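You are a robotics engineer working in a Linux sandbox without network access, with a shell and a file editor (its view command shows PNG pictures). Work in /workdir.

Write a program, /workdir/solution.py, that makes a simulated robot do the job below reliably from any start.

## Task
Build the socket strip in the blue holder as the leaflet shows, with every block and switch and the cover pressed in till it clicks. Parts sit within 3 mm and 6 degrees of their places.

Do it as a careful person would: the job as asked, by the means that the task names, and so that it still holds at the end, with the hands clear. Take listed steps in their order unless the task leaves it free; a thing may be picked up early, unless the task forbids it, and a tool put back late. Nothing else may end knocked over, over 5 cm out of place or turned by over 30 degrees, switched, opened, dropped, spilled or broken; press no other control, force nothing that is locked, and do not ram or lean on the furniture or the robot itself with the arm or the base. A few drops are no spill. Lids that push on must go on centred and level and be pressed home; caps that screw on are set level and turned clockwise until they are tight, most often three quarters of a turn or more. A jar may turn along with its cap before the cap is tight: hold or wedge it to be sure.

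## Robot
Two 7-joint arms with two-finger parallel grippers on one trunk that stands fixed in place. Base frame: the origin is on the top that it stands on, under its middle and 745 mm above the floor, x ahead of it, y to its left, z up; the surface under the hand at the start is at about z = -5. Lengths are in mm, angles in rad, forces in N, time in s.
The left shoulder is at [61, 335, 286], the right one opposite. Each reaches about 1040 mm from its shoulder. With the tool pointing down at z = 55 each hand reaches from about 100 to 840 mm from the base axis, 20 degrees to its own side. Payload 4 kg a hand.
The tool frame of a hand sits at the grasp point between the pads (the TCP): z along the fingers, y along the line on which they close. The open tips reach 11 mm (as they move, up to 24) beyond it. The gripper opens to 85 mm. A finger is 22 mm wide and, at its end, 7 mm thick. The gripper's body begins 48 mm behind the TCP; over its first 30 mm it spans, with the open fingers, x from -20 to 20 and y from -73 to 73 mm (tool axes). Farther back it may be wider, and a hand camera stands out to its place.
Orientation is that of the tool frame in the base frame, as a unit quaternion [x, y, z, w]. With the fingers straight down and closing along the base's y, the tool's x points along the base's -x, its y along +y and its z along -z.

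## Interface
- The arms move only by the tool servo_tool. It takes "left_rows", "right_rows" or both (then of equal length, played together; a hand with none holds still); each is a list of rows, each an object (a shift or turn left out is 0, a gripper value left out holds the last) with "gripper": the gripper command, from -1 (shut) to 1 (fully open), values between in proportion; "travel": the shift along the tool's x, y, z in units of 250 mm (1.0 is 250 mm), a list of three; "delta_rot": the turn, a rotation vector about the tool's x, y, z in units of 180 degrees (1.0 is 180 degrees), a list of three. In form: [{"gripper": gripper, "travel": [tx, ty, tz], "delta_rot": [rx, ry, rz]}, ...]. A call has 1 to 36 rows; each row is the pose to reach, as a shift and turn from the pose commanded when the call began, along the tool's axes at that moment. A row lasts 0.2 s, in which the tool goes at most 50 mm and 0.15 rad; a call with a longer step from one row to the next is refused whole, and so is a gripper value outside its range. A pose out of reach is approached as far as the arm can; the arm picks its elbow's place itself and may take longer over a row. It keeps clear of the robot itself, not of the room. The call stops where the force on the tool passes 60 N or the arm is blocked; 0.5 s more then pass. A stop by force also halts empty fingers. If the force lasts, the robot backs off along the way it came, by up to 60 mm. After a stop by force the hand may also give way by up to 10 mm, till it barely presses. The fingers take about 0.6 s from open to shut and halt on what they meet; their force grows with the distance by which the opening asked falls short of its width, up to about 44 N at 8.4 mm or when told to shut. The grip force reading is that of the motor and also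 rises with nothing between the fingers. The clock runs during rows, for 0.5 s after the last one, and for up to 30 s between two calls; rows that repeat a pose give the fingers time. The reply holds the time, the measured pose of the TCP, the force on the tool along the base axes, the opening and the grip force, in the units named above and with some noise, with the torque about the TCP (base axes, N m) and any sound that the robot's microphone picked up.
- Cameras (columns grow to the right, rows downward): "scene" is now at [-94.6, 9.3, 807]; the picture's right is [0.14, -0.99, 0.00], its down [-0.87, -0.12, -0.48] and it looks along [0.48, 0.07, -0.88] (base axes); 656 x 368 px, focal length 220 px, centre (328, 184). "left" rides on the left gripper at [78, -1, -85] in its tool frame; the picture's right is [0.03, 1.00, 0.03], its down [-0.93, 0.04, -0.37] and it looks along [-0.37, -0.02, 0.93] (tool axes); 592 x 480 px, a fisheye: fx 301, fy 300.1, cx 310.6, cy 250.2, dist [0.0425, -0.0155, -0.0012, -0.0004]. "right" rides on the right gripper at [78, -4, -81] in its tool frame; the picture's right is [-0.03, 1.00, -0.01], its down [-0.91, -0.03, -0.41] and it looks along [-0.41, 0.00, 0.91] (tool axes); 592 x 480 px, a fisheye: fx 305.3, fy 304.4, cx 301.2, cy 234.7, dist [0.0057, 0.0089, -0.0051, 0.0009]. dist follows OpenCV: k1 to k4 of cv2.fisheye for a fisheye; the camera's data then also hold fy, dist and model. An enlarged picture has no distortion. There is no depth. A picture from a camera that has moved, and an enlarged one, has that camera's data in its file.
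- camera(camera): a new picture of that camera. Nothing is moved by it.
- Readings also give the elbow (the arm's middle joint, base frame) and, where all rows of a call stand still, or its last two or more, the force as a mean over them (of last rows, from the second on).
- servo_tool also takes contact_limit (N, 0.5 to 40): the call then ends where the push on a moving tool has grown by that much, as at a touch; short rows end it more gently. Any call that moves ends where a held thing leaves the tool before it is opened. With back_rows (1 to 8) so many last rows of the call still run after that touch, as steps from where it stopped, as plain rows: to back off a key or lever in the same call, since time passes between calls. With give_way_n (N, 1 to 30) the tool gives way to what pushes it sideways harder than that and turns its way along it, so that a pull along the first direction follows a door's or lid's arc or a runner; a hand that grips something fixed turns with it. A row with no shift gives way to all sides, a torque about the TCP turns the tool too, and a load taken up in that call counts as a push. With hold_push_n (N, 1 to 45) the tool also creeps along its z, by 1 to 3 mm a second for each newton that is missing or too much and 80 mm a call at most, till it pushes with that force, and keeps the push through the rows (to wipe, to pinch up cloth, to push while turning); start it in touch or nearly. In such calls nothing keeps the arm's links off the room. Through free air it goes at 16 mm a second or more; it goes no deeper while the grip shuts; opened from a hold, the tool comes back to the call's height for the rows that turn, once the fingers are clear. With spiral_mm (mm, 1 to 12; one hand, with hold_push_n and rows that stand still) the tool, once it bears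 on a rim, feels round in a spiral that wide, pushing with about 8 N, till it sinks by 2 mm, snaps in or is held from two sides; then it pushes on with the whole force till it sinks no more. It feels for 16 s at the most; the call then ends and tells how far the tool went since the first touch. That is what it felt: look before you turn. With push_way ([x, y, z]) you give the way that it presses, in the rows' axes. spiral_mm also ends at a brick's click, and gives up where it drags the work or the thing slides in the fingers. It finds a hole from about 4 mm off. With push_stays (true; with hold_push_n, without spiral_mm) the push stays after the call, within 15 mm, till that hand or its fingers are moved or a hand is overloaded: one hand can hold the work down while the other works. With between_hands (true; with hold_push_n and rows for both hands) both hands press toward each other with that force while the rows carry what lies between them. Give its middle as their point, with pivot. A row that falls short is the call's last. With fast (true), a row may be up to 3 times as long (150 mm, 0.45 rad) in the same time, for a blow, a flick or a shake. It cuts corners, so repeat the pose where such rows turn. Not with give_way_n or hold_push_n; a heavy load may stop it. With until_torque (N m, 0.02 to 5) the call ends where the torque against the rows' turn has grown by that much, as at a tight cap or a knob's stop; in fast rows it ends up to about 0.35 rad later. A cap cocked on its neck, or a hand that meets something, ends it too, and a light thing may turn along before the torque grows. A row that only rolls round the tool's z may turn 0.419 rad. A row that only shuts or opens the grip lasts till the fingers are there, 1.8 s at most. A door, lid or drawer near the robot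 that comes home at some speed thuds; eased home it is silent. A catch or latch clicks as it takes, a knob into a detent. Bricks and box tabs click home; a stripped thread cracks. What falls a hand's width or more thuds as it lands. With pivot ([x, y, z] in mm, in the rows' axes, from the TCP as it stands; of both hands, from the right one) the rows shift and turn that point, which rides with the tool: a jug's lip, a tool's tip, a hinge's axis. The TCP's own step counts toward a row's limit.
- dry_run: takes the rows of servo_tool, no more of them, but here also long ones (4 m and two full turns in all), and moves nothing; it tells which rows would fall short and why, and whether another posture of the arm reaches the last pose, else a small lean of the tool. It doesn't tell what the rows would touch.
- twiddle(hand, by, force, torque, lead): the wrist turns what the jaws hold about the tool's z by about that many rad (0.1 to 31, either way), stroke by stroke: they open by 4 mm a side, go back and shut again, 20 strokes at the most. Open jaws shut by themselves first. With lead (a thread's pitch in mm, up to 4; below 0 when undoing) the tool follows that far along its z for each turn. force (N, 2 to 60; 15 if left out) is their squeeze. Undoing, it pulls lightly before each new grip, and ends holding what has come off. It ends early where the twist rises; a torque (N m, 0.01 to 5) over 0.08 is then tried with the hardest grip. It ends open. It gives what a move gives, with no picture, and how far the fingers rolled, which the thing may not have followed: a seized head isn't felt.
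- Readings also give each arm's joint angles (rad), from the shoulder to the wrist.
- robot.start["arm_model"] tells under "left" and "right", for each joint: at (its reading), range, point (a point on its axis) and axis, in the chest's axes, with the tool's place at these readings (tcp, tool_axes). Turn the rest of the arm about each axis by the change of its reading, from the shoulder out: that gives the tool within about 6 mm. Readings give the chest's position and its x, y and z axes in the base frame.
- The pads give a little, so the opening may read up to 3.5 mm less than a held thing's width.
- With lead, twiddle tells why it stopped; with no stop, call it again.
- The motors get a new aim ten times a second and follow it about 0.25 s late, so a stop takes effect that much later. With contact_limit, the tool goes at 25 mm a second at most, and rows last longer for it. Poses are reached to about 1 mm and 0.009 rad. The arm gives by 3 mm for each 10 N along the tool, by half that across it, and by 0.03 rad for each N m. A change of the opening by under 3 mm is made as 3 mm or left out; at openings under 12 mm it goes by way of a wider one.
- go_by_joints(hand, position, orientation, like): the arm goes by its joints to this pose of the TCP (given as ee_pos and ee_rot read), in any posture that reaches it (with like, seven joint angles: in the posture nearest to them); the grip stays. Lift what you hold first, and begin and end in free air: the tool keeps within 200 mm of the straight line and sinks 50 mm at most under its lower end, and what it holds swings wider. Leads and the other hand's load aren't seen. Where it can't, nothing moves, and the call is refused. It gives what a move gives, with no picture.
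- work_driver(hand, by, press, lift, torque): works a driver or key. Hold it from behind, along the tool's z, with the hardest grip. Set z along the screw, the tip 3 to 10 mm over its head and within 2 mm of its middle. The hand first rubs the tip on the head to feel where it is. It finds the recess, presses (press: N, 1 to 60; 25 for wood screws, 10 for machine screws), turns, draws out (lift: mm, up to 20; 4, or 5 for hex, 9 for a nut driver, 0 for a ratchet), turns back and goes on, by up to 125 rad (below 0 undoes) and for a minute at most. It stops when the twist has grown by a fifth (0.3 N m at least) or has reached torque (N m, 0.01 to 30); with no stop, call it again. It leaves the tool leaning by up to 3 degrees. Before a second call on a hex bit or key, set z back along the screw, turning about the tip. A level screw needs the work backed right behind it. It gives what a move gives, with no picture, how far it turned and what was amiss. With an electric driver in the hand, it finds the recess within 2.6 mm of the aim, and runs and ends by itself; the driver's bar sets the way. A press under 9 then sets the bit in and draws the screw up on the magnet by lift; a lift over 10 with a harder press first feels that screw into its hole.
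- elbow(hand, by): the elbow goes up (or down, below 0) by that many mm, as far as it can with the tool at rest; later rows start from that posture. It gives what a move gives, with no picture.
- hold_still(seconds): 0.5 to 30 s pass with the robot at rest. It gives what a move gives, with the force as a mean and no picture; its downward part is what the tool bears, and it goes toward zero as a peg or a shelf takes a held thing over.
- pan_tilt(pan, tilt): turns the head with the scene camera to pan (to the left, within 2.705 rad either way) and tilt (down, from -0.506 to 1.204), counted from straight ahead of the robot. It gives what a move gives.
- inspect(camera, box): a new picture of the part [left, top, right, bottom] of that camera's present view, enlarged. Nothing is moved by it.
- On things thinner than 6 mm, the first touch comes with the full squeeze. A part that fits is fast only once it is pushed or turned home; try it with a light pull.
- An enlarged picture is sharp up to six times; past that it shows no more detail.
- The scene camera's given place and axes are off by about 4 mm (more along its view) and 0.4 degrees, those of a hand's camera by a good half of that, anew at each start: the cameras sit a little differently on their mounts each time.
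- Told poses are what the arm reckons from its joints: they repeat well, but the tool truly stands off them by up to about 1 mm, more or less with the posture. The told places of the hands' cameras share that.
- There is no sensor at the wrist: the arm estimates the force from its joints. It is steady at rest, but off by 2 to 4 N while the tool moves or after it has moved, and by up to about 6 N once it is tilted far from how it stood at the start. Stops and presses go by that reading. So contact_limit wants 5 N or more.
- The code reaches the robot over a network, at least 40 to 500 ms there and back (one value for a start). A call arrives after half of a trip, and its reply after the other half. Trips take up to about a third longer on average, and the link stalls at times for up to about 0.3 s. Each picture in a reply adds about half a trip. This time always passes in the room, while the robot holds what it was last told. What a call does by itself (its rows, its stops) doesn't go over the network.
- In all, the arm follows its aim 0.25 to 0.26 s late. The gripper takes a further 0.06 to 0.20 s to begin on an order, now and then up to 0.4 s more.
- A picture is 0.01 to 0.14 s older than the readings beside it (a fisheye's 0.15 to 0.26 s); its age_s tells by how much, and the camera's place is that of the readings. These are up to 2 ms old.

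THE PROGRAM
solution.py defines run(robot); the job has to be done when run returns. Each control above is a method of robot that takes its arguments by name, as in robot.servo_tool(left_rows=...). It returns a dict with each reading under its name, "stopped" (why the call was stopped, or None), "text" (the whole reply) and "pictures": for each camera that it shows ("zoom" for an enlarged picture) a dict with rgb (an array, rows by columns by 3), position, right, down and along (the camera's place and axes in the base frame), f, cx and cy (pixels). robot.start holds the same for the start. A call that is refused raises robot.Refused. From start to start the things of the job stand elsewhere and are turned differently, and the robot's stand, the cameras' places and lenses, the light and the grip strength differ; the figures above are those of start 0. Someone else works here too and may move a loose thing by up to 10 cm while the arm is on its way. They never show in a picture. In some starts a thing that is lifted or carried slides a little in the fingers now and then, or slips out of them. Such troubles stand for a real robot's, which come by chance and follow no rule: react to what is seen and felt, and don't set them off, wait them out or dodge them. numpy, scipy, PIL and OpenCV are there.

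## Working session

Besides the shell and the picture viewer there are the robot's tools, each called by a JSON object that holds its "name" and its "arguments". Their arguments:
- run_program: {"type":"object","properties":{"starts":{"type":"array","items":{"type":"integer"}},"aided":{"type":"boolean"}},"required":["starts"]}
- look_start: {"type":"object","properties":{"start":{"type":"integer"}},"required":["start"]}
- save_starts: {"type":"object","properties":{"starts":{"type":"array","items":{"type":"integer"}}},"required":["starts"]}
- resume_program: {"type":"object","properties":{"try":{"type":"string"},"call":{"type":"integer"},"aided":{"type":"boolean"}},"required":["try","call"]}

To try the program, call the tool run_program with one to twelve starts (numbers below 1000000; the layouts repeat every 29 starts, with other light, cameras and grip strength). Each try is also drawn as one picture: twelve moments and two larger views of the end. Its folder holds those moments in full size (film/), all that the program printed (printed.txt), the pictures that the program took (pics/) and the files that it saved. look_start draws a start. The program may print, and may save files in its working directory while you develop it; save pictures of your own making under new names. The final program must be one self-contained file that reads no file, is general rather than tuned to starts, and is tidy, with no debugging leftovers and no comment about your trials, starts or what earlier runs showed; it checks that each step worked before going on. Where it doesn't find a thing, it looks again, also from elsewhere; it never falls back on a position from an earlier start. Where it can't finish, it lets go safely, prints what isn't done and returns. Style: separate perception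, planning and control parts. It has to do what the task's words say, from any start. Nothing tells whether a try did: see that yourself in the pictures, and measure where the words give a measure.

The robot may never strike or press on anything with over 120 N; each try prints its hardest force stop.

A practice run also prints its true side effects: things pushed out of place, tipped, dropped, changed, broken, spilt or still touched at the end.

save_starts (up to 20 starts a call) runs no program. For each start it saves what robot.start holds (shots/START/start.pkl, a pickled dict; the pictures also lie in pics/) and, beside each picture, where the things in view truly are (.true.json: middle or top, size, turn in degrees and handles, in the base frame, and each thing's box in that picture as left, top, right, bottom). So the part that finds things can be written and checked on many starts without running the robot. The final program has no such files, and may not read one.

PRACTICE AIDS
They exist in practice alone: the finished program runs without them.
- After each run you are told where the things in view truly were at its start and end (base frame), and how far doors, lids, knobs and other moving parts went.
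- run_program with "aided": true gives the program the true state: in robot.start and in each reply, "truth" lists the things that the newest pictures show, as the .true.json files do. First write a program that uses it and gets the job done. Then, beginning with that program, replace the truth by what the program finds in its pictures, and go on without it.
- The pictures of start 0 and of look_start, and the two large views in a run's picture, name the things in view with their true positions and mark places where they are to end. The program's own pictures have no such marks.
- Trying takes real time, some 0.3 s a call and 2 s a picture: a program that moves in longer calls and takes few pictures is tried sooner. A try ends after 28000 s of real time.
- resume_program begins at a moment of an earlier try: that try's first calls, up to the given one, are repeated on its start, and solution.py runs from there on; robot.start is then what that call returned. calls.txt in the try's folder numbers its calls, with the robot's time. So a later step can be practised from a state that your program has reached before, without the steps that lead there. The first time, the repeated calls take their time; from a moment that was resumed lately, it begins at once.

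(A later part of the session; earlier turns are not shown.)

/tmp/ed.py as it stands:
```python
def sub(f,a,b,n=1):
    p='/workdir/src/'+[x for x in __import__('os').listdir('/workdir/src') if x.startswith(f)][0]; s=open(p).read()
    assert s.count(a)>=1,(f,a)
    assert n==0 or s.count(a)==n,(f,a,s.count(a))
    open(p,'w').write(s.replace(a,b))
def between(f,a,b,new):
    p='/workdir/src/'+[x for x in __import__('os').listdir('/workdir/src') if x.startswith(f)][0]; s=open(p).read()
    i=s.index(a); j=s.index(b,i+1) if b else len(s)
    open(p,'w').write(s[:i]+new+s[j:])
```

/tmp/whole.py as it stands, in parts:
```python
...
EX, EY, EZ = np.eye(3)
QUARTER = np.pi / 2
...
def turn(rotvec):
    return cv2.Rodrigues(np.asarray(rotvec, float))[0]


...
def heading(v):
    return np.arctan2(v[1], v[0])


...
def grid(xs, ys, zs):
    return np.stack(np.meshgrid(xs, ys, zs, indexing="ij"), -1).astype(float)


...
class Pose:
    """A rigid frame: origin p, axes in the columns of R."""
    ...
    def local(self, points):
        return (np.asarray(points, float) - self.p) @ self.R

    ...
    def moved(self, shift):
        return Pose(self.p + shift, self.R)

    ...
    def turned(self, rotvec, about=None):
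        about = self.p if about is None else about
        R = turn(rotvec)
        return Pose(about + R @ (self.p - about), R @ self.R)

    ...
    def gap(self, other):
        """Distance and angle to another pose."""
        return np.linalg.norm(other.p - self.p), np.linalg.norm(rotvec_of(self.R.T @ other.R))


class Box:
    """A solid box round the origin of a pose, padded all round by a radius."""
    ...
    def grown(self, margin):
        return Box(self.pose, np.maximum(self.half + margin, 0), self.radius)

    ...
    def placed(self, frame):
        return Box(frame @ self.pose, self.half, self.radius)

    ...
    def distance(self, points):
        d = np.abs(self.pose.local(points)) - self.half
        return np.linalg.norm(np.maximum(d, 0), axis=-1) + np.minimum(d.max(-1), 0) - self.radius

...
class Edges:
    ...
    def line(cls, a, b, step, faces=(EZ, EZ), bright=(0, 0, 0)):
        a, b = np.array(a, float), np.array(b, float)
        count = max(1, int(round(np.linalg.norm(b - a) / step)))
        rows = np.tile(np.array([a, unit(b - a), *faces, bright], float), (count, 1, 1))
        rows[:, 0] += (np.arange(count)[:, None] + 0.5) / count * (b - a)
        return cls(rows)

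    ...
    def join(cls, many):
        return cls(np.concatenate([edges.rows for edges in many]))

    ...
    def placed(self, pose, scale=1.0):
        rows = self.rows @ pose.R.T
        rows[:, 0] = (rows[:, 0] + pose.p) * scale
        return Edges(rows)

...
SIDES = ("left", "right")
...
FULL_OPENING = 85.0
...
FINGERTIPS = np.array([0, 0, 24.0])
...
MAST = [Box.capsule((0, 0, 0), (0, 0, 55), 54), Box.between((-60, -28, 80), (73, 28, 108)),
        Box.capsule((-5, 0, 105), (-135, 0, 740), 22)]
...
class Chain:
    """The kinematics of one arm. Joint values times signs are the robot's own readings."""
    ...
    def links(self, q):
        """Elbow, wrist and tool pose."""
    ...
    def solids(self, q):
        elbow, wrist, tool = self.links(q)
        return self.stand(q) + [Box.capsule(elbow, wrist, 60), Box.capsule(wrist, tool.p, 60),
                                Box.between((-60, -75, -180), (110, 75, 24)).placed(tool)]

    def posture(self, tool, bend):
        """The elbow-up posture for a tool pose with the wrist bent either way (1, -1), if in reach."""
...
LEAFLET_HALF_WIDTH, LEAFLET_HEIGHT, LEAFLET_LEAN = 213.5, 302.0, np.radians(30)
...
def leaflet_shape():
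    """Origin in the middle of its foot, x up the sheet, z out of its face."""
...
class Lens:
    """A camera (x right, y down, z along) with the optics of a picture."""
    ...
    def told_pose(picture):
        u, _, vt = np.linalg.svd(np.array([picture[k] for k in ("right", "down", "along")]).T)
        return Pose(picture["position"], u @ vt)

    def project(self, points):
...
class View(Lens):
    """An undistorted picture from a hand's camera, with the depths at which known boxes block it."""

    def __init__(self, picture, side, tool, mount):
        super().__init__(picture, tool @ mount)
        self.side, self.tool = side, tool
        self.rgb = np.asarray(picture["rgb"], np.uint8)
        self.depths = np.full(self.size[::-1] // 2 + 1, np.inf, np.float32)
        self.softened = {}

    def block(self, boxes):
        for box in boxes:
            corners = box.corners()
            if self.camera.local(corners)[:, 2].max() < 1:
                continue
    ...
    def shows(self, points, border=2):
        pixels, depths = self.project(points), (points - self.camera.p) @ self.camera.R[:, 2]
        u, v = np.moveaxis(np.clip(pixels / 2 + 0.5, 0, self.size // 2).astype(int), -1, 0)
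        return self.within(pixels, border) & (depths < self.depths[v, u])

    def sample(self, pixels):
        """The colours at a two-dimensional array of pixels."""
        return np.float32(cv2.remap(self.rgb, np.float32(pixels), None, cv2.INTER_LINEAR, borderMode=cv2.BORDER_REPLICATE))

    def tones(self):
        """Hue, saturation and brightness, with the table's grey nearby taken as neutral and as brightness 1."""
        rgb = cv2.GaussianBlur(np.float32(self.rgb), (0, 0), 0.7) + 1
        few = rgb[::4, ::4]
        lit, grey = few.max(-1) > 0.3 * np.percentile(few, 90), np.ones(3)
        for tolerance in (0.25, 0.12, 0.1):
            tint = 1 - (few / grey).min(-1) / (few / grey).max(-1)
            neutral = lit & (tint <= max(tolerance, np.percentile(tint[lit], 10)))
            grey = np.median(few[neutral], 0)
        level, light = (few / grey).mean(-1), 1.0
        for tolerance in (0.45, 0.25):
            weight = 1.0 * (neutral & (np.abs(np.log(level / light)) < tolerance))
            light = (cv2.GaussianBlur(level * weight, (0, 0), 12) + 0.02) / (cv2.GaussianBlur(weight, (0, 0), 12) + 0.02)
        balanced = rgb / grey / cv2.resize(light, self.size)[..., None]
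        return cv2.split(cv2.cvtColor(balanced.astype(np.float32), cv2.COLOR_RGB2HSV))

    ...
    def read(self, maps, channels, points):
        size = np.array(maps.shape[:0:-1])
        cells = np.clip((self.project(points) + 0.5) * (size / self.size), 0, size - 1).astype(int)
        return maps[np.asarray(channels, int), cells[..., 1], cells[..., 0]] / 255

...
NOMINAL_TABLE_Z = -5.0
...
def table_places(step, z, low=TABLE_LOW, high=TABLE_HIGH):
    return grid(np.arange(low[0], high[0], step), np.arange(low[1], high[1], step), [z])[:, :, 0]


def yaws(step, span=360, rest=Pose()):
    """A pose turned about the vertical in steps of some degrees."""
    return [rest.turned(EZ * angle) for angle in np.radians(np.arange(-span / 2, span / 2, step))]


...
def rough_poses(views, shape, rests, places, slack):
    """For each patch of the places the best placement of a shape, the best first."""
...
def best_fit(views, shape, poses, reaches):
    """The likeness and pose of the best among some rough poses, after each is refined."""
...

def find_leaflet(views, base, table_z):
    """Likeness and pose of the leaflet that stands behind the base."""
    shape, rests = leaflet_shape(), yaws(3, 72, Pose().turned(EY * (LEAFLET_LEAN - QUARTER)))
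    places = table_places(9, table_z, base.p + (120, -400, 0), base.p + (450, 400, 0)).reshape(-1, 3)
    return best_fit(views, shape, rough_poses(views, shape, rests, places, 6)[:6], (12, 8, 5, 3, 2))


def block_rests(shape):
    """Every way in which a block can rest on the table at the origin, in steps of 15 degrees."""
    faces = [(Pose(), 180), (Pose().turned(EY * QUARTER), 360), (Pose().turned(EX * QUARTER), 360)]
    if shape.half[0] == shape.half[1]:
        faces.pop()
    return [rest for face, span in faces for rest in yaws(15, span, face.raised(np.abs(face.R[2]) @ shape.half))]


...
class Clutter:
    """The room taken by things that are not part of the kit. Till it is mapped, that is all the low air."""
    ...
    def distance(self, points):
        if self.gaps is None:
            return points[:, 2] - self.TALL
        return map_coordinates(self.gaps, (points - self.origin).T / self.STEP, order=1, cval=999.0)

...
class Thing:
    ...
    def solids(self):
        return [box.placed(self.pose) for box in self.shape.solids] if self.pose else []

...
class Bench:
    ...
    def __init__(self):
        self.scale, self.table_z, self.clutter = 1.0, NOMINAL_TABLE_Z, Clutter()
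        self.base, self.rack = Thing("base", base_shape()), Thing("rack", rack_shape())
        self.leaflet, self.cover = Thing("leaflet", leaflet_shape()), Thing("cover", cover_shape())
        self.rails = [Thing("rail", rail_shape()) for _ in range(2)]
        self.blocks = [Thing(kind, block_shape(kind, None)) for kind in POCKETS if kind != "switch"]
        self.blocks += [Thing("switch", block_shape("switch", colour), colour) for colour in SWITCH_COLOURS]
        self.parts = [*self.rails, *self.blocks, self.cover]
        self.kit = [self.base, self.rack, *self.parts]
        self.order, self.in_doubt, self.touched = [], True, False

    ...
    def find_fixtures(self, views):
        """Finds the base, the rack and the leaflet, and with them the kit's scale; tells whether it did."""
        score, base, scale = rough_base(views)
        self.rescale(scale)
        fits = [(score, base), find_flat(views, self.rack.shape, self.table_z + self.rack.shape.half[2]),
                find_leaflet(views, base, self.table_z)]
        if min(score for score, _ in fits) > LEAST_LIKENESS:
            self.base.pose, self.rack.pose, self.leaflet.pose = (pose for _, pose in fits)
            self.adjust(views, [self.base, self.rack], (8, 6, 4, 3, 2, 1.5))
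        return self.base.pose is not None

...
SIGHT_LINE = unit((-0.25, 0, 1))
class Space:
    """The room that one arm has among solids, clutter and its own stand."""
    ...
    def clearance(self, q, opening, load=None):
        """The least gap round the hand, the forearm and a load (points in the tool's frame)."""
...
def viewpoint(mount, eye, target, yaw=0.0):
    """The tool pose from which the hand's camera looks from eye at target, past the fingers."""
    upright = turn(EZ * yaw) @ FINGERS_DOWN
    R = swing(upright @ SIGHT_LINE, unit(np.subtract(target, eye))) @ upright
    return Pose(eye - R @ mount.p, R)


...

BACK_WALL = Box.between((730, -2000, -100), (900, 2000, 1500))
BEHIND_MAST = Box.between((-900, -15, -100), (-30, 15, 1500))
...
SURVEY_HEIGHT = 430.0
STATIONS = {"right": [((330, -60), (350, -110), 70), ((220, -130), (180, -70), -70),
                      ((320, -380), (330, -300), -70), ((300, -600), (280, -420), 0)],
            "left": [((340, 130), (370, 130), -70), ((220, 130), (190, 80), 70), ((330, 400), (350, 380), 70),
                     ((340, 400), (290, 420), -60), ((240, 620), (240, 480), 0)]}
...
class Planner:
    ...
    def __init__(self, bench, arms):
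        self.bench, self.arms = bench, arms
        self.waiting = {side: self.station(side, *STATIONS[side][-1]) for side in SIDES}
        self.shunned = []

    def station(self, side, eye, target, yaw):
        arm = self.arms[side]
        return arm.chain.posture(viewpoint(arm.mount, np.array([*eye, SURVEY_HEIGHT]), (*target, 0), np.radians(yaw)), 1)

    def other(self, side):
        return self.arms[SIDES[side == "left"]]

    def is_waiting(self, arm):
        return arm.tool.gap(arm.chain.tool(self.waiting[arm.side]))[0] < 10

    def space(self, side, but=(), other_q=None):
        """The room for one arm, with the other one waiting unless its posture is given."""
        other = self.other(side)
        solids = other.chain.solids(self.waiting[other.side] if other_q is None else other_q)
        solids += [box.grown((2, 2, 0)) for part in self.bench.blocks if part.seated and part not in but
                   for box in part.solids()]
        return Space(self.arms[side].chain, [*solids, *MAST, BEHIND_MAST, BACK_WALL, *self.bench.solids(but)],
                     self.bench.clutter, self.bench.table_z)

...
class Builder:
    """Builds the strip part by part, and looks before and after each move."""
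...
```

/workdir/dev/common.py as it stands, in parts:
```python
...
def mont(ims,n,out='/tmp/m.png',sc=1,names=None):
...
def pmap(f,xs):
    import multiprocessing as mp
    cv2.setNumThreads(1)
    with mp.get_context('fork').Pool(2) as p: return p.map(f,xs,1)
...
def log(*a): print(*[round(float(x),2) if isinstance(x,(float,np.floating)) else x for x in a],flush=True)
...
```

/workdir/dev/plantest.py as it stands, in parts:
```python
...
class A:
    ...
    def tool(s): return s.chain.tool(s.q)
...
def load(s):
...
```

View /tmp/m.png

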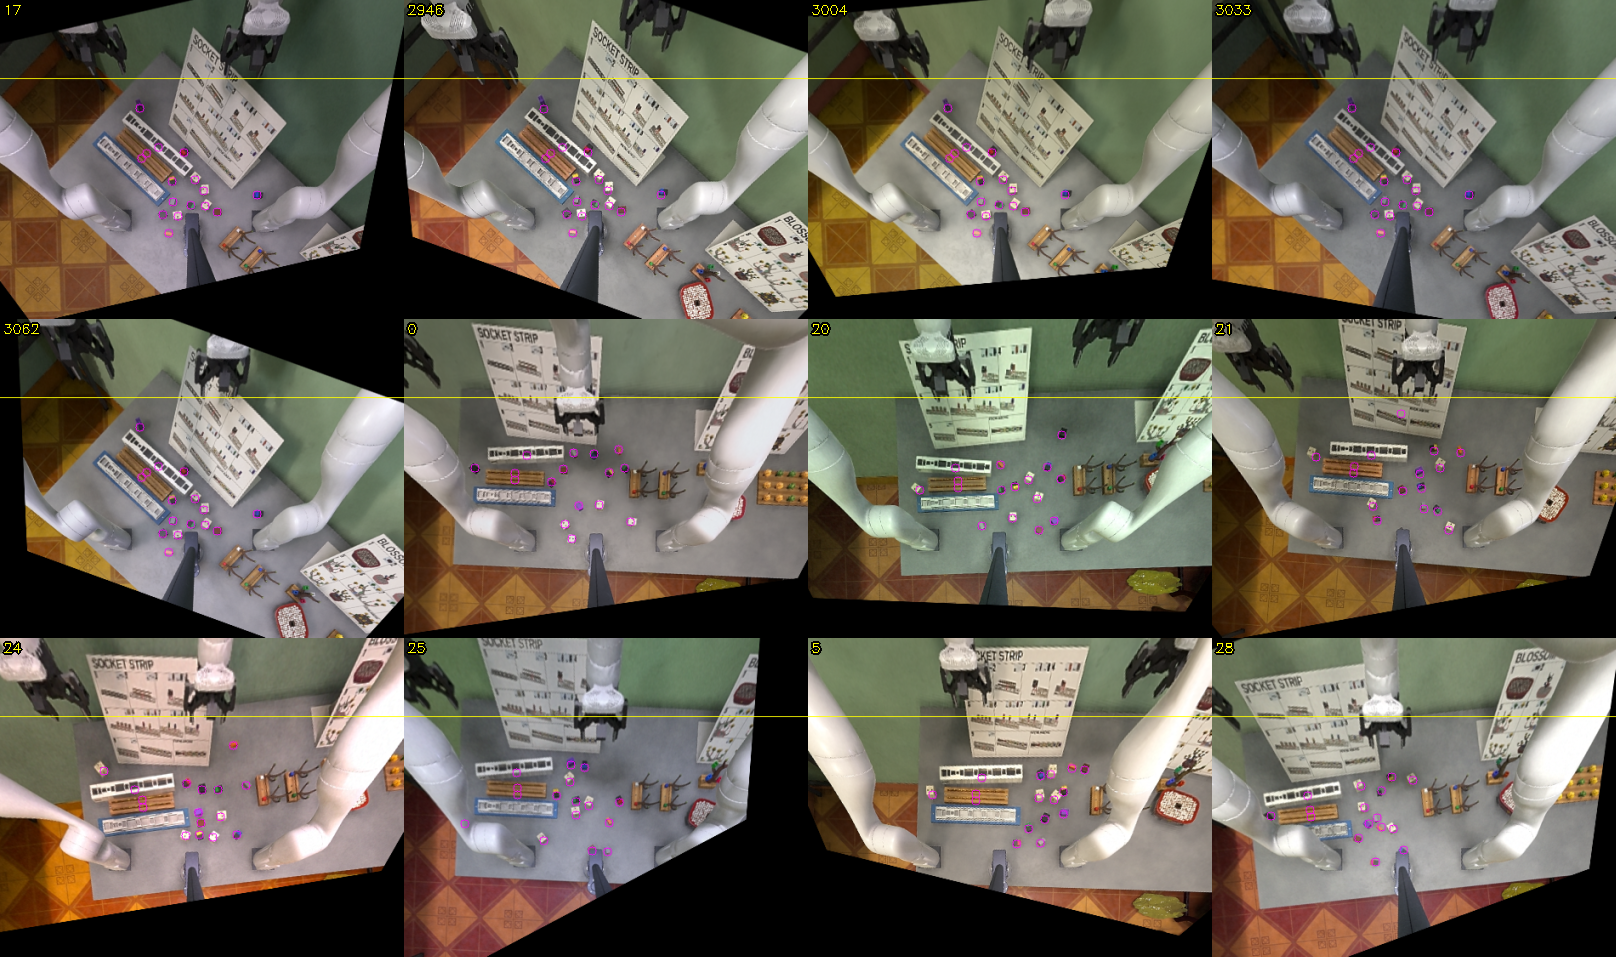

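```bash
cd /workdir && cp -r src /tmp/src_039 && cat dev/ed.py && cat > /tmp/e.py <<'E'
exec(open('/workdir/dev/ed.py').read())
sub('30','''    """An undistorted picture from a hand's camera, with the depths at which known boxes block it."""

    def __init__(self, picture, side, tool, mount):
        super().__init__(picture, tool @ mount)
        self.side, self.tool = side, tool
''','''    """An undistorted picture, with the depths at which known boxes block it; grey is the table's colour to its camera."""

    def __init__(self, picture, side, tool, mount, grey=None):
        super().__init__(picture, tool @ mount)
        self.side, self.tool, self.grey = side, tool, grey
''')
sub('30','''        lit, grey = few.max(-1) > 0.3 * np.percentile(few, 90), np.ones(3)
        for tolerance in (0.25, 0.12, 0.1):
            tint = 1 - (few / grey).min(-1) / (few / grey).max(-1)
            neutral = lit & (tint <= max(tolerance, np.percentile(tint[lit], 10)))
            grey = np.median(few[neutral], 0)
''','''        lit, grey = few.max(-1) > 0.3 * np.percentile(few, 90), self.grey
        for tolerance in (0.08, 0.1):
            neutral = lit & ((few / grey).min(-1) > (1 - tolerance) * (few / grey).max(-1))
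            grey = np.median(few[neutral], 0) if neutral.mean() > 0.03 else grey
''')
sub('35','''def yaws(step''','''def table_grey(views):
    """The colour that some views give to the table between the arms."""
    places = table_places(8, NOMINAL_TABLE_Z, (40, -250), (280, 250))
    colours = [view.sample(view.project(places))[view.shows(places)] for view in views]
    return np.median(np.concatenate([np.full((1, 3), 128.0), *colours]), 0) + 1


def find_wall(view):
    """The frame on the line where the grey table meets the green wall, with x into the wall; or None."""
    step, span, grey, lines = 6, 4, table_grey([view]), []
    for rest in yaws(1, 160):
        places = rest(table_places(step, NOMINAL_TABLE_Z, (300, -900), (1000, 900)))
        red, green, blue = np.moveaxis(np.log((view.sample(view.project(places)) + 1) / grey), -1, 0)
        tinge, seen = green - np.maximum(red, blue), view.shows(places)
        table = seen & (np.abs(tinge) < 0.08) & (np.abs(red - blue) < 0.15) & (green > -1) & (green < 0.1)
        lengths = (np.clip((tinge[span:] - tinge[:-span]) / 0.1, -1, 1) * table[:-span] * seen[span:]).sum(1) * step
        lines.append((lengths.max(), rest.moved(places[lengths.argmax()].mean(0))))
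    length, wall = max(lines, key=lambda line: line[0])
    log('wall', length, wall.p, np.degrees(heading(wall.R[:, 0])), max(l for l, p in lines if p.gap(wall)[0] > 120))  #dbg
    return wall if length > 250 else None


def yaws(step''')
E
python /tmp/e.py; cat > /tmp/a.py <<'E'
exec(open('/workdir/dev/common.py').read())
ims=[];S=sorted(int(s) for s in os.listdir('shots'))
for s in S:
    d=pickle.load(open(f'shots/{s}/start.pkl','rb')); p=d['pictures']['scene']
    j=json.load(open(f'shots/{s}/pics/000_scene.true.json')); j=j if isinstance(j,list) else j.get('things',j)
    v=View(p,'scene',Pose(),Lens.told_pose(p))
    for h in SIDES: c=Chain(h); v.block(c.solids(np.array(d[h+'_joint angles'])*c.signs))
    t=time.time(); r=[t for t in j if 'rail' in t['name']]
    print(s,r[0]['yaw']+90,end=' ')
    w=find_wall(v)
    if w: print('      d %.0f rail to wall %.0f'%(np.linalg.norm(w.p),-w.local(np.mean([t['centre'] for t in r],0))[0]),end=' ')
E
python /tmp/a.py
```

```text
def sub(f,a,b,n=1):
    p='/workdir/src/'+[x for x in __import__('os').listdir('/workdir/src') if x.startswith(f)][0]; s=open(p).read()
    assert s.count(a)>=1,(f,a)
    assert n==0 or s.count(a)==n,(f,a,s.count(a))
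    open(p,'w').write(s.replace(a,b))
def between(f,a,b,new):
    p='/workdir/src/'+[x for x in __import__('os').listdir('/workdir/src') if x.startswith(f)][0]; s=open(p).read()
    i=s.index(a); j=s.index(b,i+1) if b else len(s)
    open(p,'w').write(s[:i]+new+s[j:])
0 -2.0 wall 409.45 [737.45 -28.75  -5.  ] -2.0 142.14
      d 738 rail to wall 393 1 6.0 wall 347.18 [704.44  71.02  -5.  ] 6.0 176.28
      d 708 rail to wall 404 2 -5.0 wall 537.4 [705.04 -64.69  -5.  ] -5.0 169.79
      d 708 rail to wall 390 3 0.0 wall 590.78 [780.  -3.  -5.] 0.0 200.9
      d 780 rail to wall 418 4 4.0 wall 380.37 [760.35  50.16  -5.  ] 4.0 202.11
      d 762 rail to wall 411 5 -2.0 wall 201.05 [755.43 -29.38  -5.  ] -2.0 172.06
6 5.0 wall 615.03 [699.59  58.19  -5.  ] 5.0 187.53
      d 702 rail to wall 409 7 -3.0 wall 314.0 [725.45 -28.34  -5.  ] -2.0 200.66
      d 726 rail to wall 398 8 -4.0 wall 341.21 [671.49 -26.45  -5.  ] -2.0 215.05
      d 672 rail to wall 366 9 6.0 wall 306.84 [740.24  74.79  -5.  ] 6.0 194.03
      d 744 rail to wall 397 10 -5.0 wall 541.03 [741.98 -54.89  -5.  ] -4.0 176.87
      d 744 rail to wall 401 11 -4.0 wall 248.83 [708.  -3.  -5.] 0.0 212.7
12 2.0 wall 347.51 [761.11  36.88  -5.  ] 3.0 202.54
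      d 762 rail to wall 400 13 -6.0 wall 354.14 [700.88 -39.74  -5.  ] -3.0 197.31
      d 702 rail to wall 381 14 -1.0 wall 303.94 [677.69  20.66  -5.  ] 2.0 248.29
      d 678 rail to wall 353 15 1.0 wall 285.65 [694.51  45.56  -5.  ] 4.0 216.65
      d 696 rail to wall 363 16 -6.0 wall 284.02 [682.12 -50.71  -5.  ] -4.0 186.37
      d 684 rail to wall 385 17 -43.0 wall 347.35 [ 379.72 -358.2    -5.  ] -43.0 184.44
      d 522 rail to wall 406 18 -6.0 wall 502.07 [764.82 -69.92  -5.  ] -5.0 201.15
      d 768 rail to wall 411 19 -3.0 wall 456.82 [760.8  -42.88  -5.  ] -3.0 205.23
      d 762 rail to wall 411 20 2.0 wall 310.83 [731.66  22.55  -5.  ] 2.0 145.83
      d 732 rail to wall 403 21 -5.0 wall 524.96 [770.79 -70.45  -5.  ] -5.0 175.78
      d 774 rail to wall 407 22 -1.0 wall 549.29 [713.84 -15.46  -5.  ] -1.0 176.21
      d 714 rail to wall 406 23 0.0 wall 236.11 [762.  -3.  -5.] 0.0 191.75
24 7.0 wall 330.22 [717.53 110.61  -5.  ] 9.0 225.92
      d 726 rail to wall 373 25 -3.0 wall 476.33 [772.78 -43.5   -5.  ] -3.0 193.28
      d 774 rail to wall 417 26 -2.0 wall 517.14 [748.82 -42.25  -5.  ] -3.0 181.76
      d 750 rail to wall 405 27 -4.0 wall 283.72 [753.95 -55.73  -5.  ] -4.0 236.62
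      d 756 rail to wall 402 28 6.0 wall 296.93 [723.5   60.29  -5.  ] 5.0 162.88
      d 726 rail to wall 413 2946 -43.0 wall 303.41 [ 392.89 -370.47   -5.  ] -43.0 139.8
      d 540 rail to wall 424 3004 -43.0 wall 331.08 [ 390.37 -355.53   -5.  ] -42.0 180.99
      d 528 rail to wall 405 3033 -43.0 wall 445.33 [ 494.26 -481.47   -5.  ] -44.0 291.94
      d 690 rail to wall 581 3062 -43.0 wall 312.42 [ 379.72 -358.2    -5.  ] -43.0 195.44
      d 522 rail to wall 406 
```

```bash
cd /workdir && cat > /tmp/e.py <<'E'
exec(open('/workdir/dev/ed.py').read())
between('35','def find_wall','def yaws(step','''def find_wall(views):
    """The frame on the line where the grey table meets the green wall, with x into the wall; or None."""
    step, span, lines = 6, 4, []
    for rest in yaws(1, 160):
        places, lengths = rest(table_places(step, NOMINAL_TABLE_Z, (300, -900), (1000, 900)))[:, ::3], 0
        for view in views:
            colours, seen = np.log(view.sample(view.project(places)) + 5), view.shows(places)
            red, green, blue = np.moveaxis(colours[span:] - colours[:-span], -1, 0)
            alike = seen[span:] & seen[:-span] & (np.abs(green) < 0.5) & (np.abs(red - blue) < 0.15)
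            lengths += (np.clip((green - np.maximum(red, blue)) / 0.06 - 0.5, 0, 1) * alike).sum(1) * 3 * step
        lines.append((lengths.max(), rest.moved(places[lengths.argmax()].mean(0))))
    length, wall = max(lines, key=lambda line: line[0])
    log('wall', length, wall.p, np.degrees(heading(wall.R[:, 0])), max(l for l, p in lines if p.gap(wall)[0] > 120))  #dbg
    return wall if length > 400 else None


''')
E
python /tmp/e.py; cat > dev/walltest.py <<'E'
exec(open('/workdir/dev/common.py').read())
S=sorted(int(s) for s in os.listdir('shots'))
def log(*a): global A; A=a
def f(s):
    d=pickle.load(open(f'shots/{s}/start.pkl','rb'))
    j=json.load(open(f'shots/{s}/pics/000_scene.true.json')); j=j if isinstance(j,list) else j.get('things',j)
    V=[View(p,c,Pose(),Lens.told_pose(p)) for c,p in d['pictures'].items()]
    r=[t for t in j if 'rail' in t['name']]; t=time.time()
    w=find_wall(V)
    return '%d: %.0f/%.0f dyaw %.0f rail %s'%(s,A[1],A[4],A[3]-r[0]['yaw']-90,w and round(-w.local(np.mean([t['centre'] for t in r],0))[0]))
print(' | '.join(pmap(f,S)))
E
time python dev/walltest.py
```

```text
0: 718/300 dyaw -1 rail 406 | 1: 986/372 dyaw 0 rail 404 | 2: 1107/473 dyaw 1 rail 395 | 3: 1422/520 dyaw 0 rail 412 | 4: 1304/426 dyaw 0 rail 405 | 5: 1058/417 dyaw 0 rail 410 | 6: 1400/467 dyaw 0 rail 403 | 7: 1490/574 dyaw 0 rail 413 | 8: 986/351 dyaw 0 rail 399 | 9: 1313/551 dyaw 0 rail 403 | 10: 1366/557 dyaw 0 rail 402 | 11: 1369/540 dyaw 0 rail 406 | 12: 997/432 dyaw 1 rail 400 | 13: 1409/497 dyaw 0 rail 407 | 14: 1242/406 dyaw 0 rail 394 | 15: 1207/386 dyaw 0 rail 403 | 16: 1411/369 dyaw 0 rail 407 | 17: 711/709 dyaw 0 rail 412 | 18: 1520/652 dyaw 0 rail 410 | 19: 1279/429 dyaw 0 rail 411 | 20: 1213/423 dyaw 0 rail 403 | 21: 1304/435 dyaw 0 rail 407 | 22: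 1433/413 dyaw 0 rail 406 | 23: 1102/436 dyaw 0 rail 418 | 24: 1097/445 dyaw 0 rail 404 | 25: 1346/532 dyaw 0 rail 411 | 26: 1223/605 dyaw 0 rail 400 | 27: 862/441 dyaw 0 rail 414 | 28: 947/412 dyaw 0 rail 394 | 2946: 903/435 dyaw -3 rail 452 | 3004: 962/487 dyaw -2 rail 517 | 3033: 814/388 dyaw -2 rail 487 | 3062: 673/472 dyaw 0 rail 412
real	0m17.159s
user	0m32.760s
sys	0m0.502s
```

```bash
cd /workdir && cat > /tmp/e.py <<'E'
exec(open('/workdir/dev/ed.py').read())
between('35','def find_wall','def yaws(step','''def greening(view, places, span):
    """From 0 to 1, how clearly a view turns greener, and nothing else, from each place to the one span rows on."""
    colours, seen = np.log(view.sample(view.project(places)) + 5), view.shows(places)
    red, green, blue = np.moveaxis(colours[span:] - colours[:-span], -1, 0)
    alike = seen[span:] & seen[:-span] & (np.abs(green) < 0.4) & (np.abs(red - blue) < 0.15)
    return np.clip((green - np.maximum(red, blue)) / 0.06 - 0.5, 0, 1) * alike


def find_wall(views):
    """The frame on the line where all views show the table meeting the green wall, with x into the wall; or None."""
    lines = []
    for rest in yaws(1, 160):
        places = rest(grid(range(300, 1000, 6), range(-900, 901, 20), [NOMINAL_TABLE_Z])[:, :, 0])
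        lengths = np.exp(np.mean([np.log(20 + 20 * greening(view, places, 4).sum(1)) for view in views], 0))
        lines.append((lengths.max(), rest.moved(places[lengths.argmax()].mean(0))))
    length, wall = max(lines, key=lambda line: line[0])
    log('wall', length, wall.p, np.degrees(heading(wall.R[:, 0])), max(l for l, p in lines if p.gap(wall)[0] > 120))  #dbg
    return wall if length > 170 else None


''')
E
python /tmp/e.py; python dev/walltest.py
```

```text
0: 246/106 dyaw -1 rail 406 | 1: 353/112 dyaw 0 rail 398 | 2: 246/149 dyaw 1 rail 401 | 3: 473/186 dyaw 0 rail 412 | 4: 416/155 dyaw 0 rail 405 | 5: 300/128 dyaw 1 rail 402 | 6: 439/183 dyaw 0 rail 403 | 7: 482/193 dyaw 0 rail 413 | 8: 229/108 dyaw -1 rail 410 | 9: 429/172 dyaw 0 rail 409 | 10: 410/189 dyaw 0 rail 402 | 11: 455/194 dyaw 0 rail 406 | 12: 323/143 dyaw 1 rail 406 | 13: 450/161 dyaw 0 rail 407 | 14: 278/128 dyaw 0 rail 394 | 15: 346/127 dyaw 0 rail 409 | 16: 458/141 dyaw 0 rail 407 | 17: 189/155 dyaw 85 rail 299 | 18: 505/226 dyaw 1 rail 405 | 19: 415/167 dyaw 0 rail 411 | 20: 406/158 dyaw -1 rail 418 | 21: 424/145 dyaw 0 rail 407 | 22: 416/140 dyaw 0 rail 412 | 23: 336/128 dyaw 0 rail 418 | 24: 370/156 dyaw -1 rail 413 | 25: 437/162 dyaw 0 rail 411 | 26: 345/216 dyaw 0 rail 400 | 27: 235/154 dyaw -2 rail 432 | 28: 342/118 dyaw 0 rail 394 | 2946: 199/144 dyaw 0 rail 412 | 3004: 234/127 dyaw 0 rail 418 | 3033: 206/134 dyaw 0 rail 412 | 3062: 153/127 dyaw 1 rail None
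```

```bash
cd /workdir && cat > /tmp/a.py <<'E'
exec(open('/workdir/dev/common.py').read())
ims=[]
for s,a in((17,-43),(3062,-43),(27,-4),(8,-4)):
    d=pickle.load(open(f'shots/{s}/start.pkl','rb'))
    V=[View(p,c,Pose(),Lens.told_pose(p)) for c,p in d['pictures'].items()]
    pl=Pose().turned(EZ*np.radians(a))(grid(range(100, 1000, 6), range(-900, 901, 6), [NOMINAL_TABLE_Z])[:, :, 0])
    for v in V:
        im=np.uint8(v.sample(v.project(pl))*v.shows(pl)[...,None]); g=np.uint8(255*greening(v,pl,4))
        ims.append(np.vstack([im[::-1,::-1],np.dstack([g]*3)[::-1,::-1]]))
mont(ims,6,sc=.85)
E
python /tmp/a.py
```

```text
(no output)
```

View /tmp/m.png

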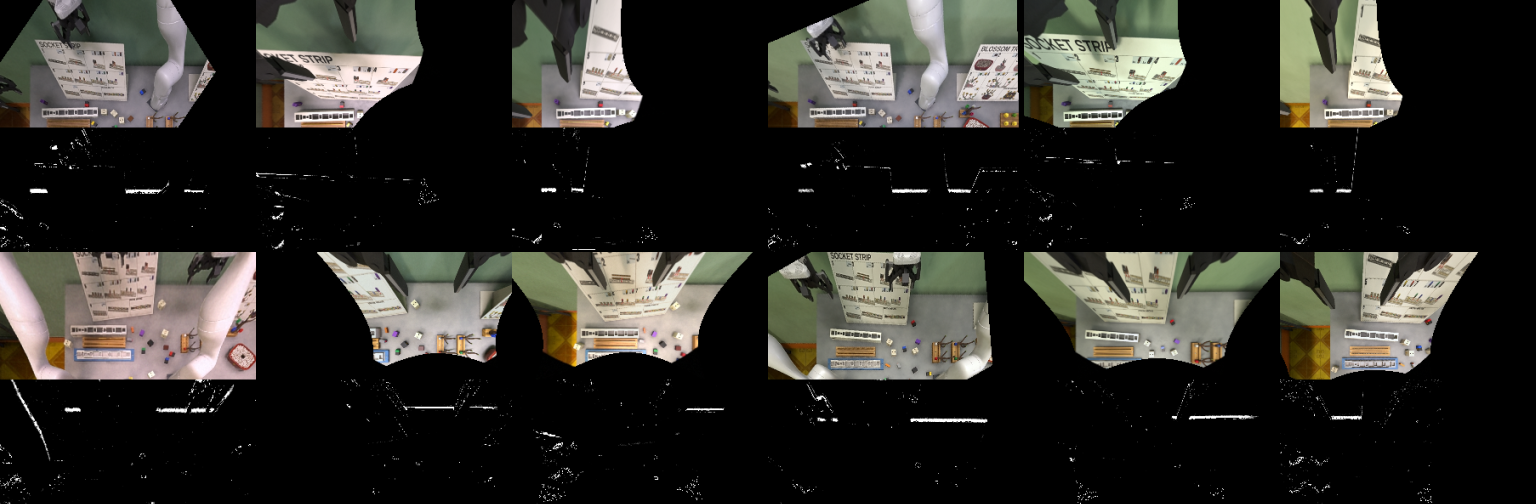

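```bash
cd /workdir && cat > /tmp/e.py <<'E'
exec(open('/workdir/dev/ed.py').read())
between('35','def greening','def yaws(step','''def wall_evidence(view, places, span):
    """For each place 1 where a view turns greener within span rows and else stays alike, -1 where it shows the floor."""
    colours, seen = np.log(view.sample(view.project(places)) + 5), view.shows(places)
    red, green, blue = np.moveaxis(colours[span:] - colours[:-span], -1, 0)
    alike = seen[:-span] & (np.abs(green) < 0.5) & (np.abs(red - blue) < 0.18)
    greener = cv2.erode(np.clip((green - np.maximum(red, blue)) / 0.05 - 0.5, 0, 1) * alike, np.ones((3, 2)))
    return (greener - (colours[span:, :, 0] > colours[span:, :, 2] + 0.8)) * seen[span:]


def find_wall(views):
    """The frame on the line where the table meets the green wall behind it, with x into the wall; or None."""
    lines = []
    for rest in yaws(1, 160):
        places = rest(grid(range(300, 1000, 6), range(-900, 901, 20), [NOMINAL_TABLE_Z])[:, :, 0])
        lengths = 20 * sum(wall_evidence(view, places, 6).sum(1) for view in views)
        lines.append((lengths.max(), rest.moved(places[lengths.argmax()].mean(0))))
    length, wall = max(lines, key=lambda line: line[0])
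    log('wall', length, wall.p, np.degrees(heading(wall.R[:, 0])), max(l for l, p in lines if p.gap(wall)[0] > 120))  #dbg
    return wall if length > 300 else None


''')
E
python /tmp/e.py; python dev/walltest.py
```

```text
0: 694/236 dyaw -1 rail 400 | 1: 951/225 dyaw 0 rail 398 | 2: 808/305 dyaw 0 rail 396 | 3: 1292/400 dyaw 0 rail 406 | 4: 1026/319 dyaw -1 rail 409 | 5: 871/362 dyaw 0 rail 404 | 6: 1181/389 dyaw 0 rail 397 | 7: 1324/399 dyaw 0 rail 407 | 8: 785/340 dyaw -1 rail 404 | 9: 905/322 dyaw 0 rail 403 | 10: 1050/401 dyaw 0 rail 402 | 11: 1118/445 dyaw 0 rail 400 | 12: 833/240 dyaw 1 rail 400 | 13: 1200/310 dyaw 1 rail 391 | 14: 1147/318 dyaw 0 rail 394 | 15: 1049/335 dyaw 1 rail 394 | 16: 1249/313 dyaw 0 rail 407 | 17: 540/209 dyaw 0 rail 406 | 18: 1343/378 dyaw 1 rail 399 | 19: 1191/283 dyaw 0 rail 405 | 20: 1006/316 dyaw -1 rail 412 | 21: 1116/402 dyaw 0 rail 401 | 22: 1231/325 dyaw 0 rail 400 | 23: 897/341 dyaw 0 rail 412 | 24: 786/268 dyaw 0 rail 398 | 25: 1158/413 dyaw 1 rail 404 | 26: 1038/292 dyaw 0 rail 394 | 27: 644/304 dyaw 1 rail 393 | 28: 848/276 dyaw -1 rail 401 | 2946: 664/222 dyaw -4 rail 459 | 3004: 701/163 dyaw -2 rail 511 | 3033: 601/374 dyaw 0 rail 400 | 3062: 542/134 dyaw 0 rail 412
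```

```bash
cd /workdir && sed "s/find_wall(V)/find_wall(V[:1])/" dev/walltest.py > /tmp/w1.py && python /tmp/w1.py; cat > /tmp/a.py <<'E'
exec(open('/workdir/dev/common.py').read())
S=sorted(int(s) for s in os.listdir('shots')); R=[]
for s in S:
    d=pickle.load(open(f'shots/{s}/start.pkl','rb'))
    j=json.load(open(f'shots/{s}/pics/000_scene.true.json')); j=j if isinstance(j,list) else j.get('things',j)
    r=[t for t in j if 'rail' in t['name']]; P=Pose(np.mean([t['centre'] for t in r],0)*[1,1,0]).turned(EZ*np.radians(r[0]['yaw']+90))
    pl=P(grid((385,425),range(-1000,200,10),[-5])[:,:,0])
    for c,p in d['pictures'].items():
        v=View(p,c,Pose(),Lens.told_pose(p)); col=np.log(v.sample(v.project(pl))+5); D=(col[1]-col[0])[v.shows(pl).all(0)]
        t=D[:,1]-D[:,[0,2]].max(1); ok=(t>.04)&(np.abs(D[:,1])<.8)
        if ok.sum()>12: R.append([c=='scene',np.median(t[ok]),np.median(D[ok,1]),np.median(D[ok,0]-D[ok,2])])
R=np.array(R)
for k in(1,0): print(np.percentile(R[R[:,0]==k,1:],(0,10,50,90,100),axis=0).T)
E
python /tmp/a.py
```

```text
0: 482/114 dyaw 0 rail 387 | 1: 335/181 dyaw 1 rail 385 | 2: 632/144 dyaw 1 rail 383 | 3: 647/247 dyaw -1 rail 419 | 4: 583/224 dyaw 0 rail 405 | 5: 486/191 dyaw 1 rail 402 | 6: 701/183 dyaw 0 rail 409 | 7: 664/221 dyaw 1 rail 398 | 8: 569/188 dyaw 0 rail 381 | 9: 466/194 dyaw 0 rail 397 | 10: 525/180 dyaw 1 rail 401 | 11: 549/198 dyaw 1 rail 397 | 12: 464/213 dyaw 1 rail 400 | 13: 600/166 dyaw 1 rail 403 | 14: 474/160 dyaw 0 rail 394 | 15: 549/206 dyaw 1 rail 394 | 16: 542/172 dyaw 1 rail 396 | 17: 440/114 dyaw 0 rail 406 | 18: 621/222 dyaw 0 rail 404 | 19: 642/158 dyaw 0 rail 405 | 20: 418/118 dyaw -1 rail 412 | 21: 560/233 dyaw 1 rail 396 | 22: 662/177 dyaw 0 rail 406 | 23: 400/222 dyaw 0 rail 406 | 24: 467/190 dyaw 0 rail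 398 | 25: 546/205 dyaw 1 rail 410 | 26: 660/223 dyaw -1 rail 405 | 27: 371/163 dyaw 0 rail 396 | 28: 329/245 dyaw 1 rail 381 | 2946: 349/159 dyaw 0 rail 424 | 3004: 440/143 dyaw 1 rail 405 | 3033: 411/217 dyaw 0 rail 400 | 3062: 411/133 dyaw 0 rail 406
[[ 0.05  0.07  0.09  0.14  0.17]
 [-0.47 -0.36 -0.25 -0.1   0.01]
 [-0.02 -0.    0.03  0.09  0.12]]
[[ 0.05  0.07  0.11  0.15  0.17]
 [-0.63 -0.49 -0.31 -0.18  0.07]
 [-0.02  0.    0.05  0.1   0.13]]
```

```bash
cd /workdir && sed -i "s/find_wall(V)/find_wall(V[:1])/" dev/walltest.py && cat > /tmp/e.py <<'E'
exec(open('/workdir/dev/ed.py').read())
# leaflet in the wall's frame
between('35','def find_leaflet','def block_rests','''def find_leaflet(views, base, wall, table_z):
    """Likeness and pose of the leaflet that stands between the base and the wall."""
    shape, rests = leaflet_shape(), yaws(3, 72, Pose(R=wall.R @ turn(EY * (LEAFLET_LEAN - QUARTER))))
    places = table_places(9, table_z).reshape(-1, 3)
    places = places[Box.between((120, -400, -99), (450, 400, 99)).placed(Pose(base.p, wall.R)).distance(places) < 0]
    return best_fit(views, shape, rough_poses(views, shape, rests, places, 6)[:6], (12, 8, 5, 3, 2))


''')
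sub('40','find_leaflet(views, base, self.table_z)','find_leaflet(views, base, self.wall, self.table_z)')
sub('40','self.scale, self.table_z, self.clutter = 1.0, NOMINAL_TABLE_Z, Clutter()','self.scale, self.table_z, self.wall, self.clutter = 1.0, NOMINAL_TABLE_Z, None, Clutter()')
sub('55','BACK_WALL = Box.between((730, -2000, -100), (900, 2000, 1500))','WALL = Box.between((-20, -2000, -100), (900, 2000, 1500))')
between('55','''        self.waiting = {side''','    def other(self','''        self.shunned = []

    @cached_property
    def waiting(self):
        return {side: self.station(side, *STATIONS[side][-1]) for side in SIDES}

    def station(self, side, eye, target, yaw):
        """The posture for a view of a survey, swung round the shoulder till it is well clear of the wall; or None."""
        arm, wall = self.arms[side], self.bench.wall
        q = arm.chain.posture(viewpoint(arm.mount, np.array([*eye, SURVEY_HEIGHT]), (*target, 0), np.radians(yaw)), 1)
        space = Space(arm.chain, [WALL.grown(20).placed(wall)], Clutter(), self.bench.table_z)
        swung = [q + angle * np.eye(7)[0] for angle in sorted(np.linspace(-1.6, 1.6, 33), key=abs) if q is not None]
        return next((q for q in swung if space.clearance(q, FULL_OPENING) > 10), None)

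''')
sub('55','''        return Space(self.arms[side].chain, [*solids, *MAST, BEHIND_MAST, BACK_WALL, *self.bench.solids(but)],
                     self.bench.clutter, self.bench.table_z)''','''        solids += [*MAST, BEHIND_MAST, WALL.placed(self.bench.wall), *self.bench.solids(but)]
        return Space(self.arms[side].chain, solids, self.bench.clutter, self.bench.table_z)''')
E
python /tmp/e.py; cat dev/plantest.py | head -30; cat > /tmp/a.py <<'E'
exec(open('/workdir/dev/common.py').read())
class R:
    def __init__(s,n): s.start=pickle.load(open(f'shots/{n}/start.pkl','rb'))
    def camera(s,camera): return s.start
for n in (17,28):
    r=R(n); B=Builder(r); p=r.start['pictures']['scene']; B.bench.wall=find_wall([View(p,'scene',Pose(),Lens.told_pose(p))])
    for side,st in STATIONS.items():
        for e,t,y in st:
            q=B.planner.station(side,e,t,y); a=B.arms[side]
            if q is None: print(side,e,None); continue
            c=a.chain.tool(q)@a.mount; d=a.chain.tool(q).R@SIGHT_LINE
            print(side,e,t,'->',c.p.round(),(c.p-d*c.p[2]/d[2]).round(),q,a.chain.links(q)[0].round(),a.chain.tool(q)(FINGERTIPS).round())
E
python /tmp/a.py
```

```text
exec(open('/workdir/dev/common.py').read())
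class A:
    def __init__(s,h,m): s.side=h; s.chain=Chain(h); s.mount=m
    @property
    def tool(s): return s.chain.tool(s.q)
LOG=[]
def log(*a): LOG.append(a)
def load(s):
    b=pickle.load(open(f'/workdir/data/bench{s%12}.pkl','rb')); arms={h:A(h,b.mounts[h]) for h in SIDES}
    b.rescale(b.scale); P=Planner(b,arms); rng=np.random.default_rng(s)
    for h in SIDES: arms[h].q=P.waiting[h]
    b.assign_seats(SWITCH_COLOURS); b.touched=True; b.clutter.spots=b.clutter.spots[b.clutter.spots[:,0]>20]
    for p in b.blocks: p.pose.p[2]=b.table_z+np.abs(p.pose.R[2])@p.shape.half
    if s>=12:
        if s>=36:
            g=Pose(np.array([rng.uniform(165,290),np.clip(b.base.pose.p[1]+rng.uniform(-20,60),100,440),b.base.pose.p[2]]),turn(EZ*np.radians(rng.uniform(-97,-83))))@b.base.pose.inverse()
            for t in [b.base,b.rack,b.cover,b.leaflet]+b.rails: t.pose=g@t.pose
        places=[p.pose.p*[1,1,0] for p in b.blocks]; rng.shuffle(places)
        for p in b.blocks: p.pose=None
        for p,c in zip(b.blocks,places):
            sp=P.space('left'); R=block_rests(p.shape)
            for k in range(999):
                r=R[rng.integers(12)] if rng.random()<(.8 if p.kind=='outlet' else .25) else R[rng.integers(12,len(R))]
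                r=r.turned(EZ*rng.uniform(0,7)).moved(c+[*rng.normal(0,.5*k,2),b.table_z]); pts=p.shape.body.placed(r).surface(6)
                if sp.gaps(pts).min()>9 and r.p[0]>5 and min(x.distance(pts).min() for x in Chain('left').column)>25: break
            p.pose=r
    return b,P,arms
def short(r): return ''.join(v.grasp.side[0].upper()*(i%2==0)+'>'*(i%2)+str(round(lean_of(v.pose@v.grasp.hold))) for i,v in enumerate(r)) if r else 'NONE'
def f(s):
    b,P,arms=load(s); out=[]; n=0; T=time.time(); right=0
wall 440.0 [ 381.77 -356.     -5.  ] -43.0 113.52
right (330, -60) (350, -110) -> [330. -60. 430.] [ 350. -110.    0.] [ 0.67 -0.06  0.    1.84  0.01  1.19 -0.58] [  39. -347.  706.] [ 322. -118.  312.]
right (220, -130) (180, -70) -> [ 220. -130.  430.] [180. -70.   0.] [ 1.14  0.02  0.    1.73 -0.03  1.47  2.36] [  64. -321.  706.] [191. -71. 316.]
right (320, -380) (330, -300) -> [ 319. -275.  430.] [ 297. -197.    0.] [ 0.54 -0.23  0.    1.96 -0.06  1.32  1.4 ] [ -23. -380.  695.] [ 281. -221.  316.]
right (300, -600) (280, -420) -> [ -38. -678.  430.] [ 103. -564.    0.] [-2.23  0.15  0.    1.68  0.32  1.61 -1.17] [  22. -379.  702.] [ -25. -609.  319.]
left (340, 130) (370, 130) -> [340. 130. 430.] [370. 130.   0.] [-0.34 -0.16  0.    1.98 -0.19  1.11  0.96] [ -3. 352. 701.] [334. 175. 304.]
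left (220, 130) (190, 80) -> [220. 130. 430.] [190.  80.   0.] [-1.16  0.04  0.    1.74  0.06  1.47 -2.38] [ 66. 316. 706.] [195.  72. 312.]
left (330, 400) (350, 380) -> [330. 400. 430.] [350. 380.   0.] [-0.19 -0.21  0.    1.99  0.21  1.27 -1.48] [-25. 346. 698.] [319. 350. 307.]
left (340, 400) (290, 420) -> [340. 400. 430.] [290. 420.   0.] [ 0.62 -0.03  0.    1.82 -0.14  1.45  1.67] [ 50. 323. 706.] [303. 447. 311.]
left (240, 620) (240, 480) -> [240. 620. 430.] [240. 480.   0.] [ 1.42  0.12  0.    1.72 -0.29  1.57  1.38] [ 67. 378. 704.] [193. 580. 312.]
wall 328.69 [702.72  86.28  -5.  ] 7.0 244.59
right (330, -60) (350, -110) -> [330. -60. 430.] [ 350. -110.    0.] [ 0.66 -0.07  0.    1.84  0.01  1.2  -0.58] [  36. -349.  705.] [ 321. -120.  316.]
right (220, -130) (180, -70) -> [ 220. -130.  430.] [180. -70.   0.] [ 1.14  0.03  0.    1.72 -0.03  1.48  2.36] [  65. -320.  706.] [191. -69. 320.]
right (320, -380) (330, -300) -> [ 320. -380.  430.] [ 330. -300.    0.] [ 0.15 -0.24  0.    1.94 -0.06  1.34  1.41] [ -37. -345.  695.] [ 305. -313.  320.]
right (300, -600) (280, -420) -> [ 300. -600.  430.] [ 280. -420.    0.] [-1.24  0.14  0.    1.67  0.31  1.62 -1.17] [  80. -387.  702.] [ 246. -553.  322.]
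left (340, 130) (370, 130) -> [340. 130. 430.] [370. 130.   0.] [-0.35 -0.18  0.    1.99 -0.18  1.12  0.95] [-10. 355. 700.] [327. 175. 305.]
left (220, 130) (190, 80) -> [220. 130. 430.] [190.  80.   0.] [-1.15  0.05  0.    1.72  0.06  1.47 -2.37] [ 69. 311. 706.] [200.  68. 313.]
left (330, 400) (350, 380) -> [330. 400. 430.] [350. 380.   0.] [-0.2  -0.19  0.    1.97  0.22  1.28 -1.49] [-19. 346. 699.] [325. 346. 308.]
left (340, 400) (290, 420) -> [340. 400. 430.] [290. 420.   0.] [ 0.63 -0.05  0.    1.83 -0.14  1.45  1.68] [ 44. 318. 706.] [296. 445. 312.]
left (240, 620) (240, 480) -> [240. 620. 430.] [240. 480.   0.] [ 1.43  0.1   0.    1.73 -0.29  1.58  1.38] [ 66. 371. 705.] [191. 574. 314.]
```

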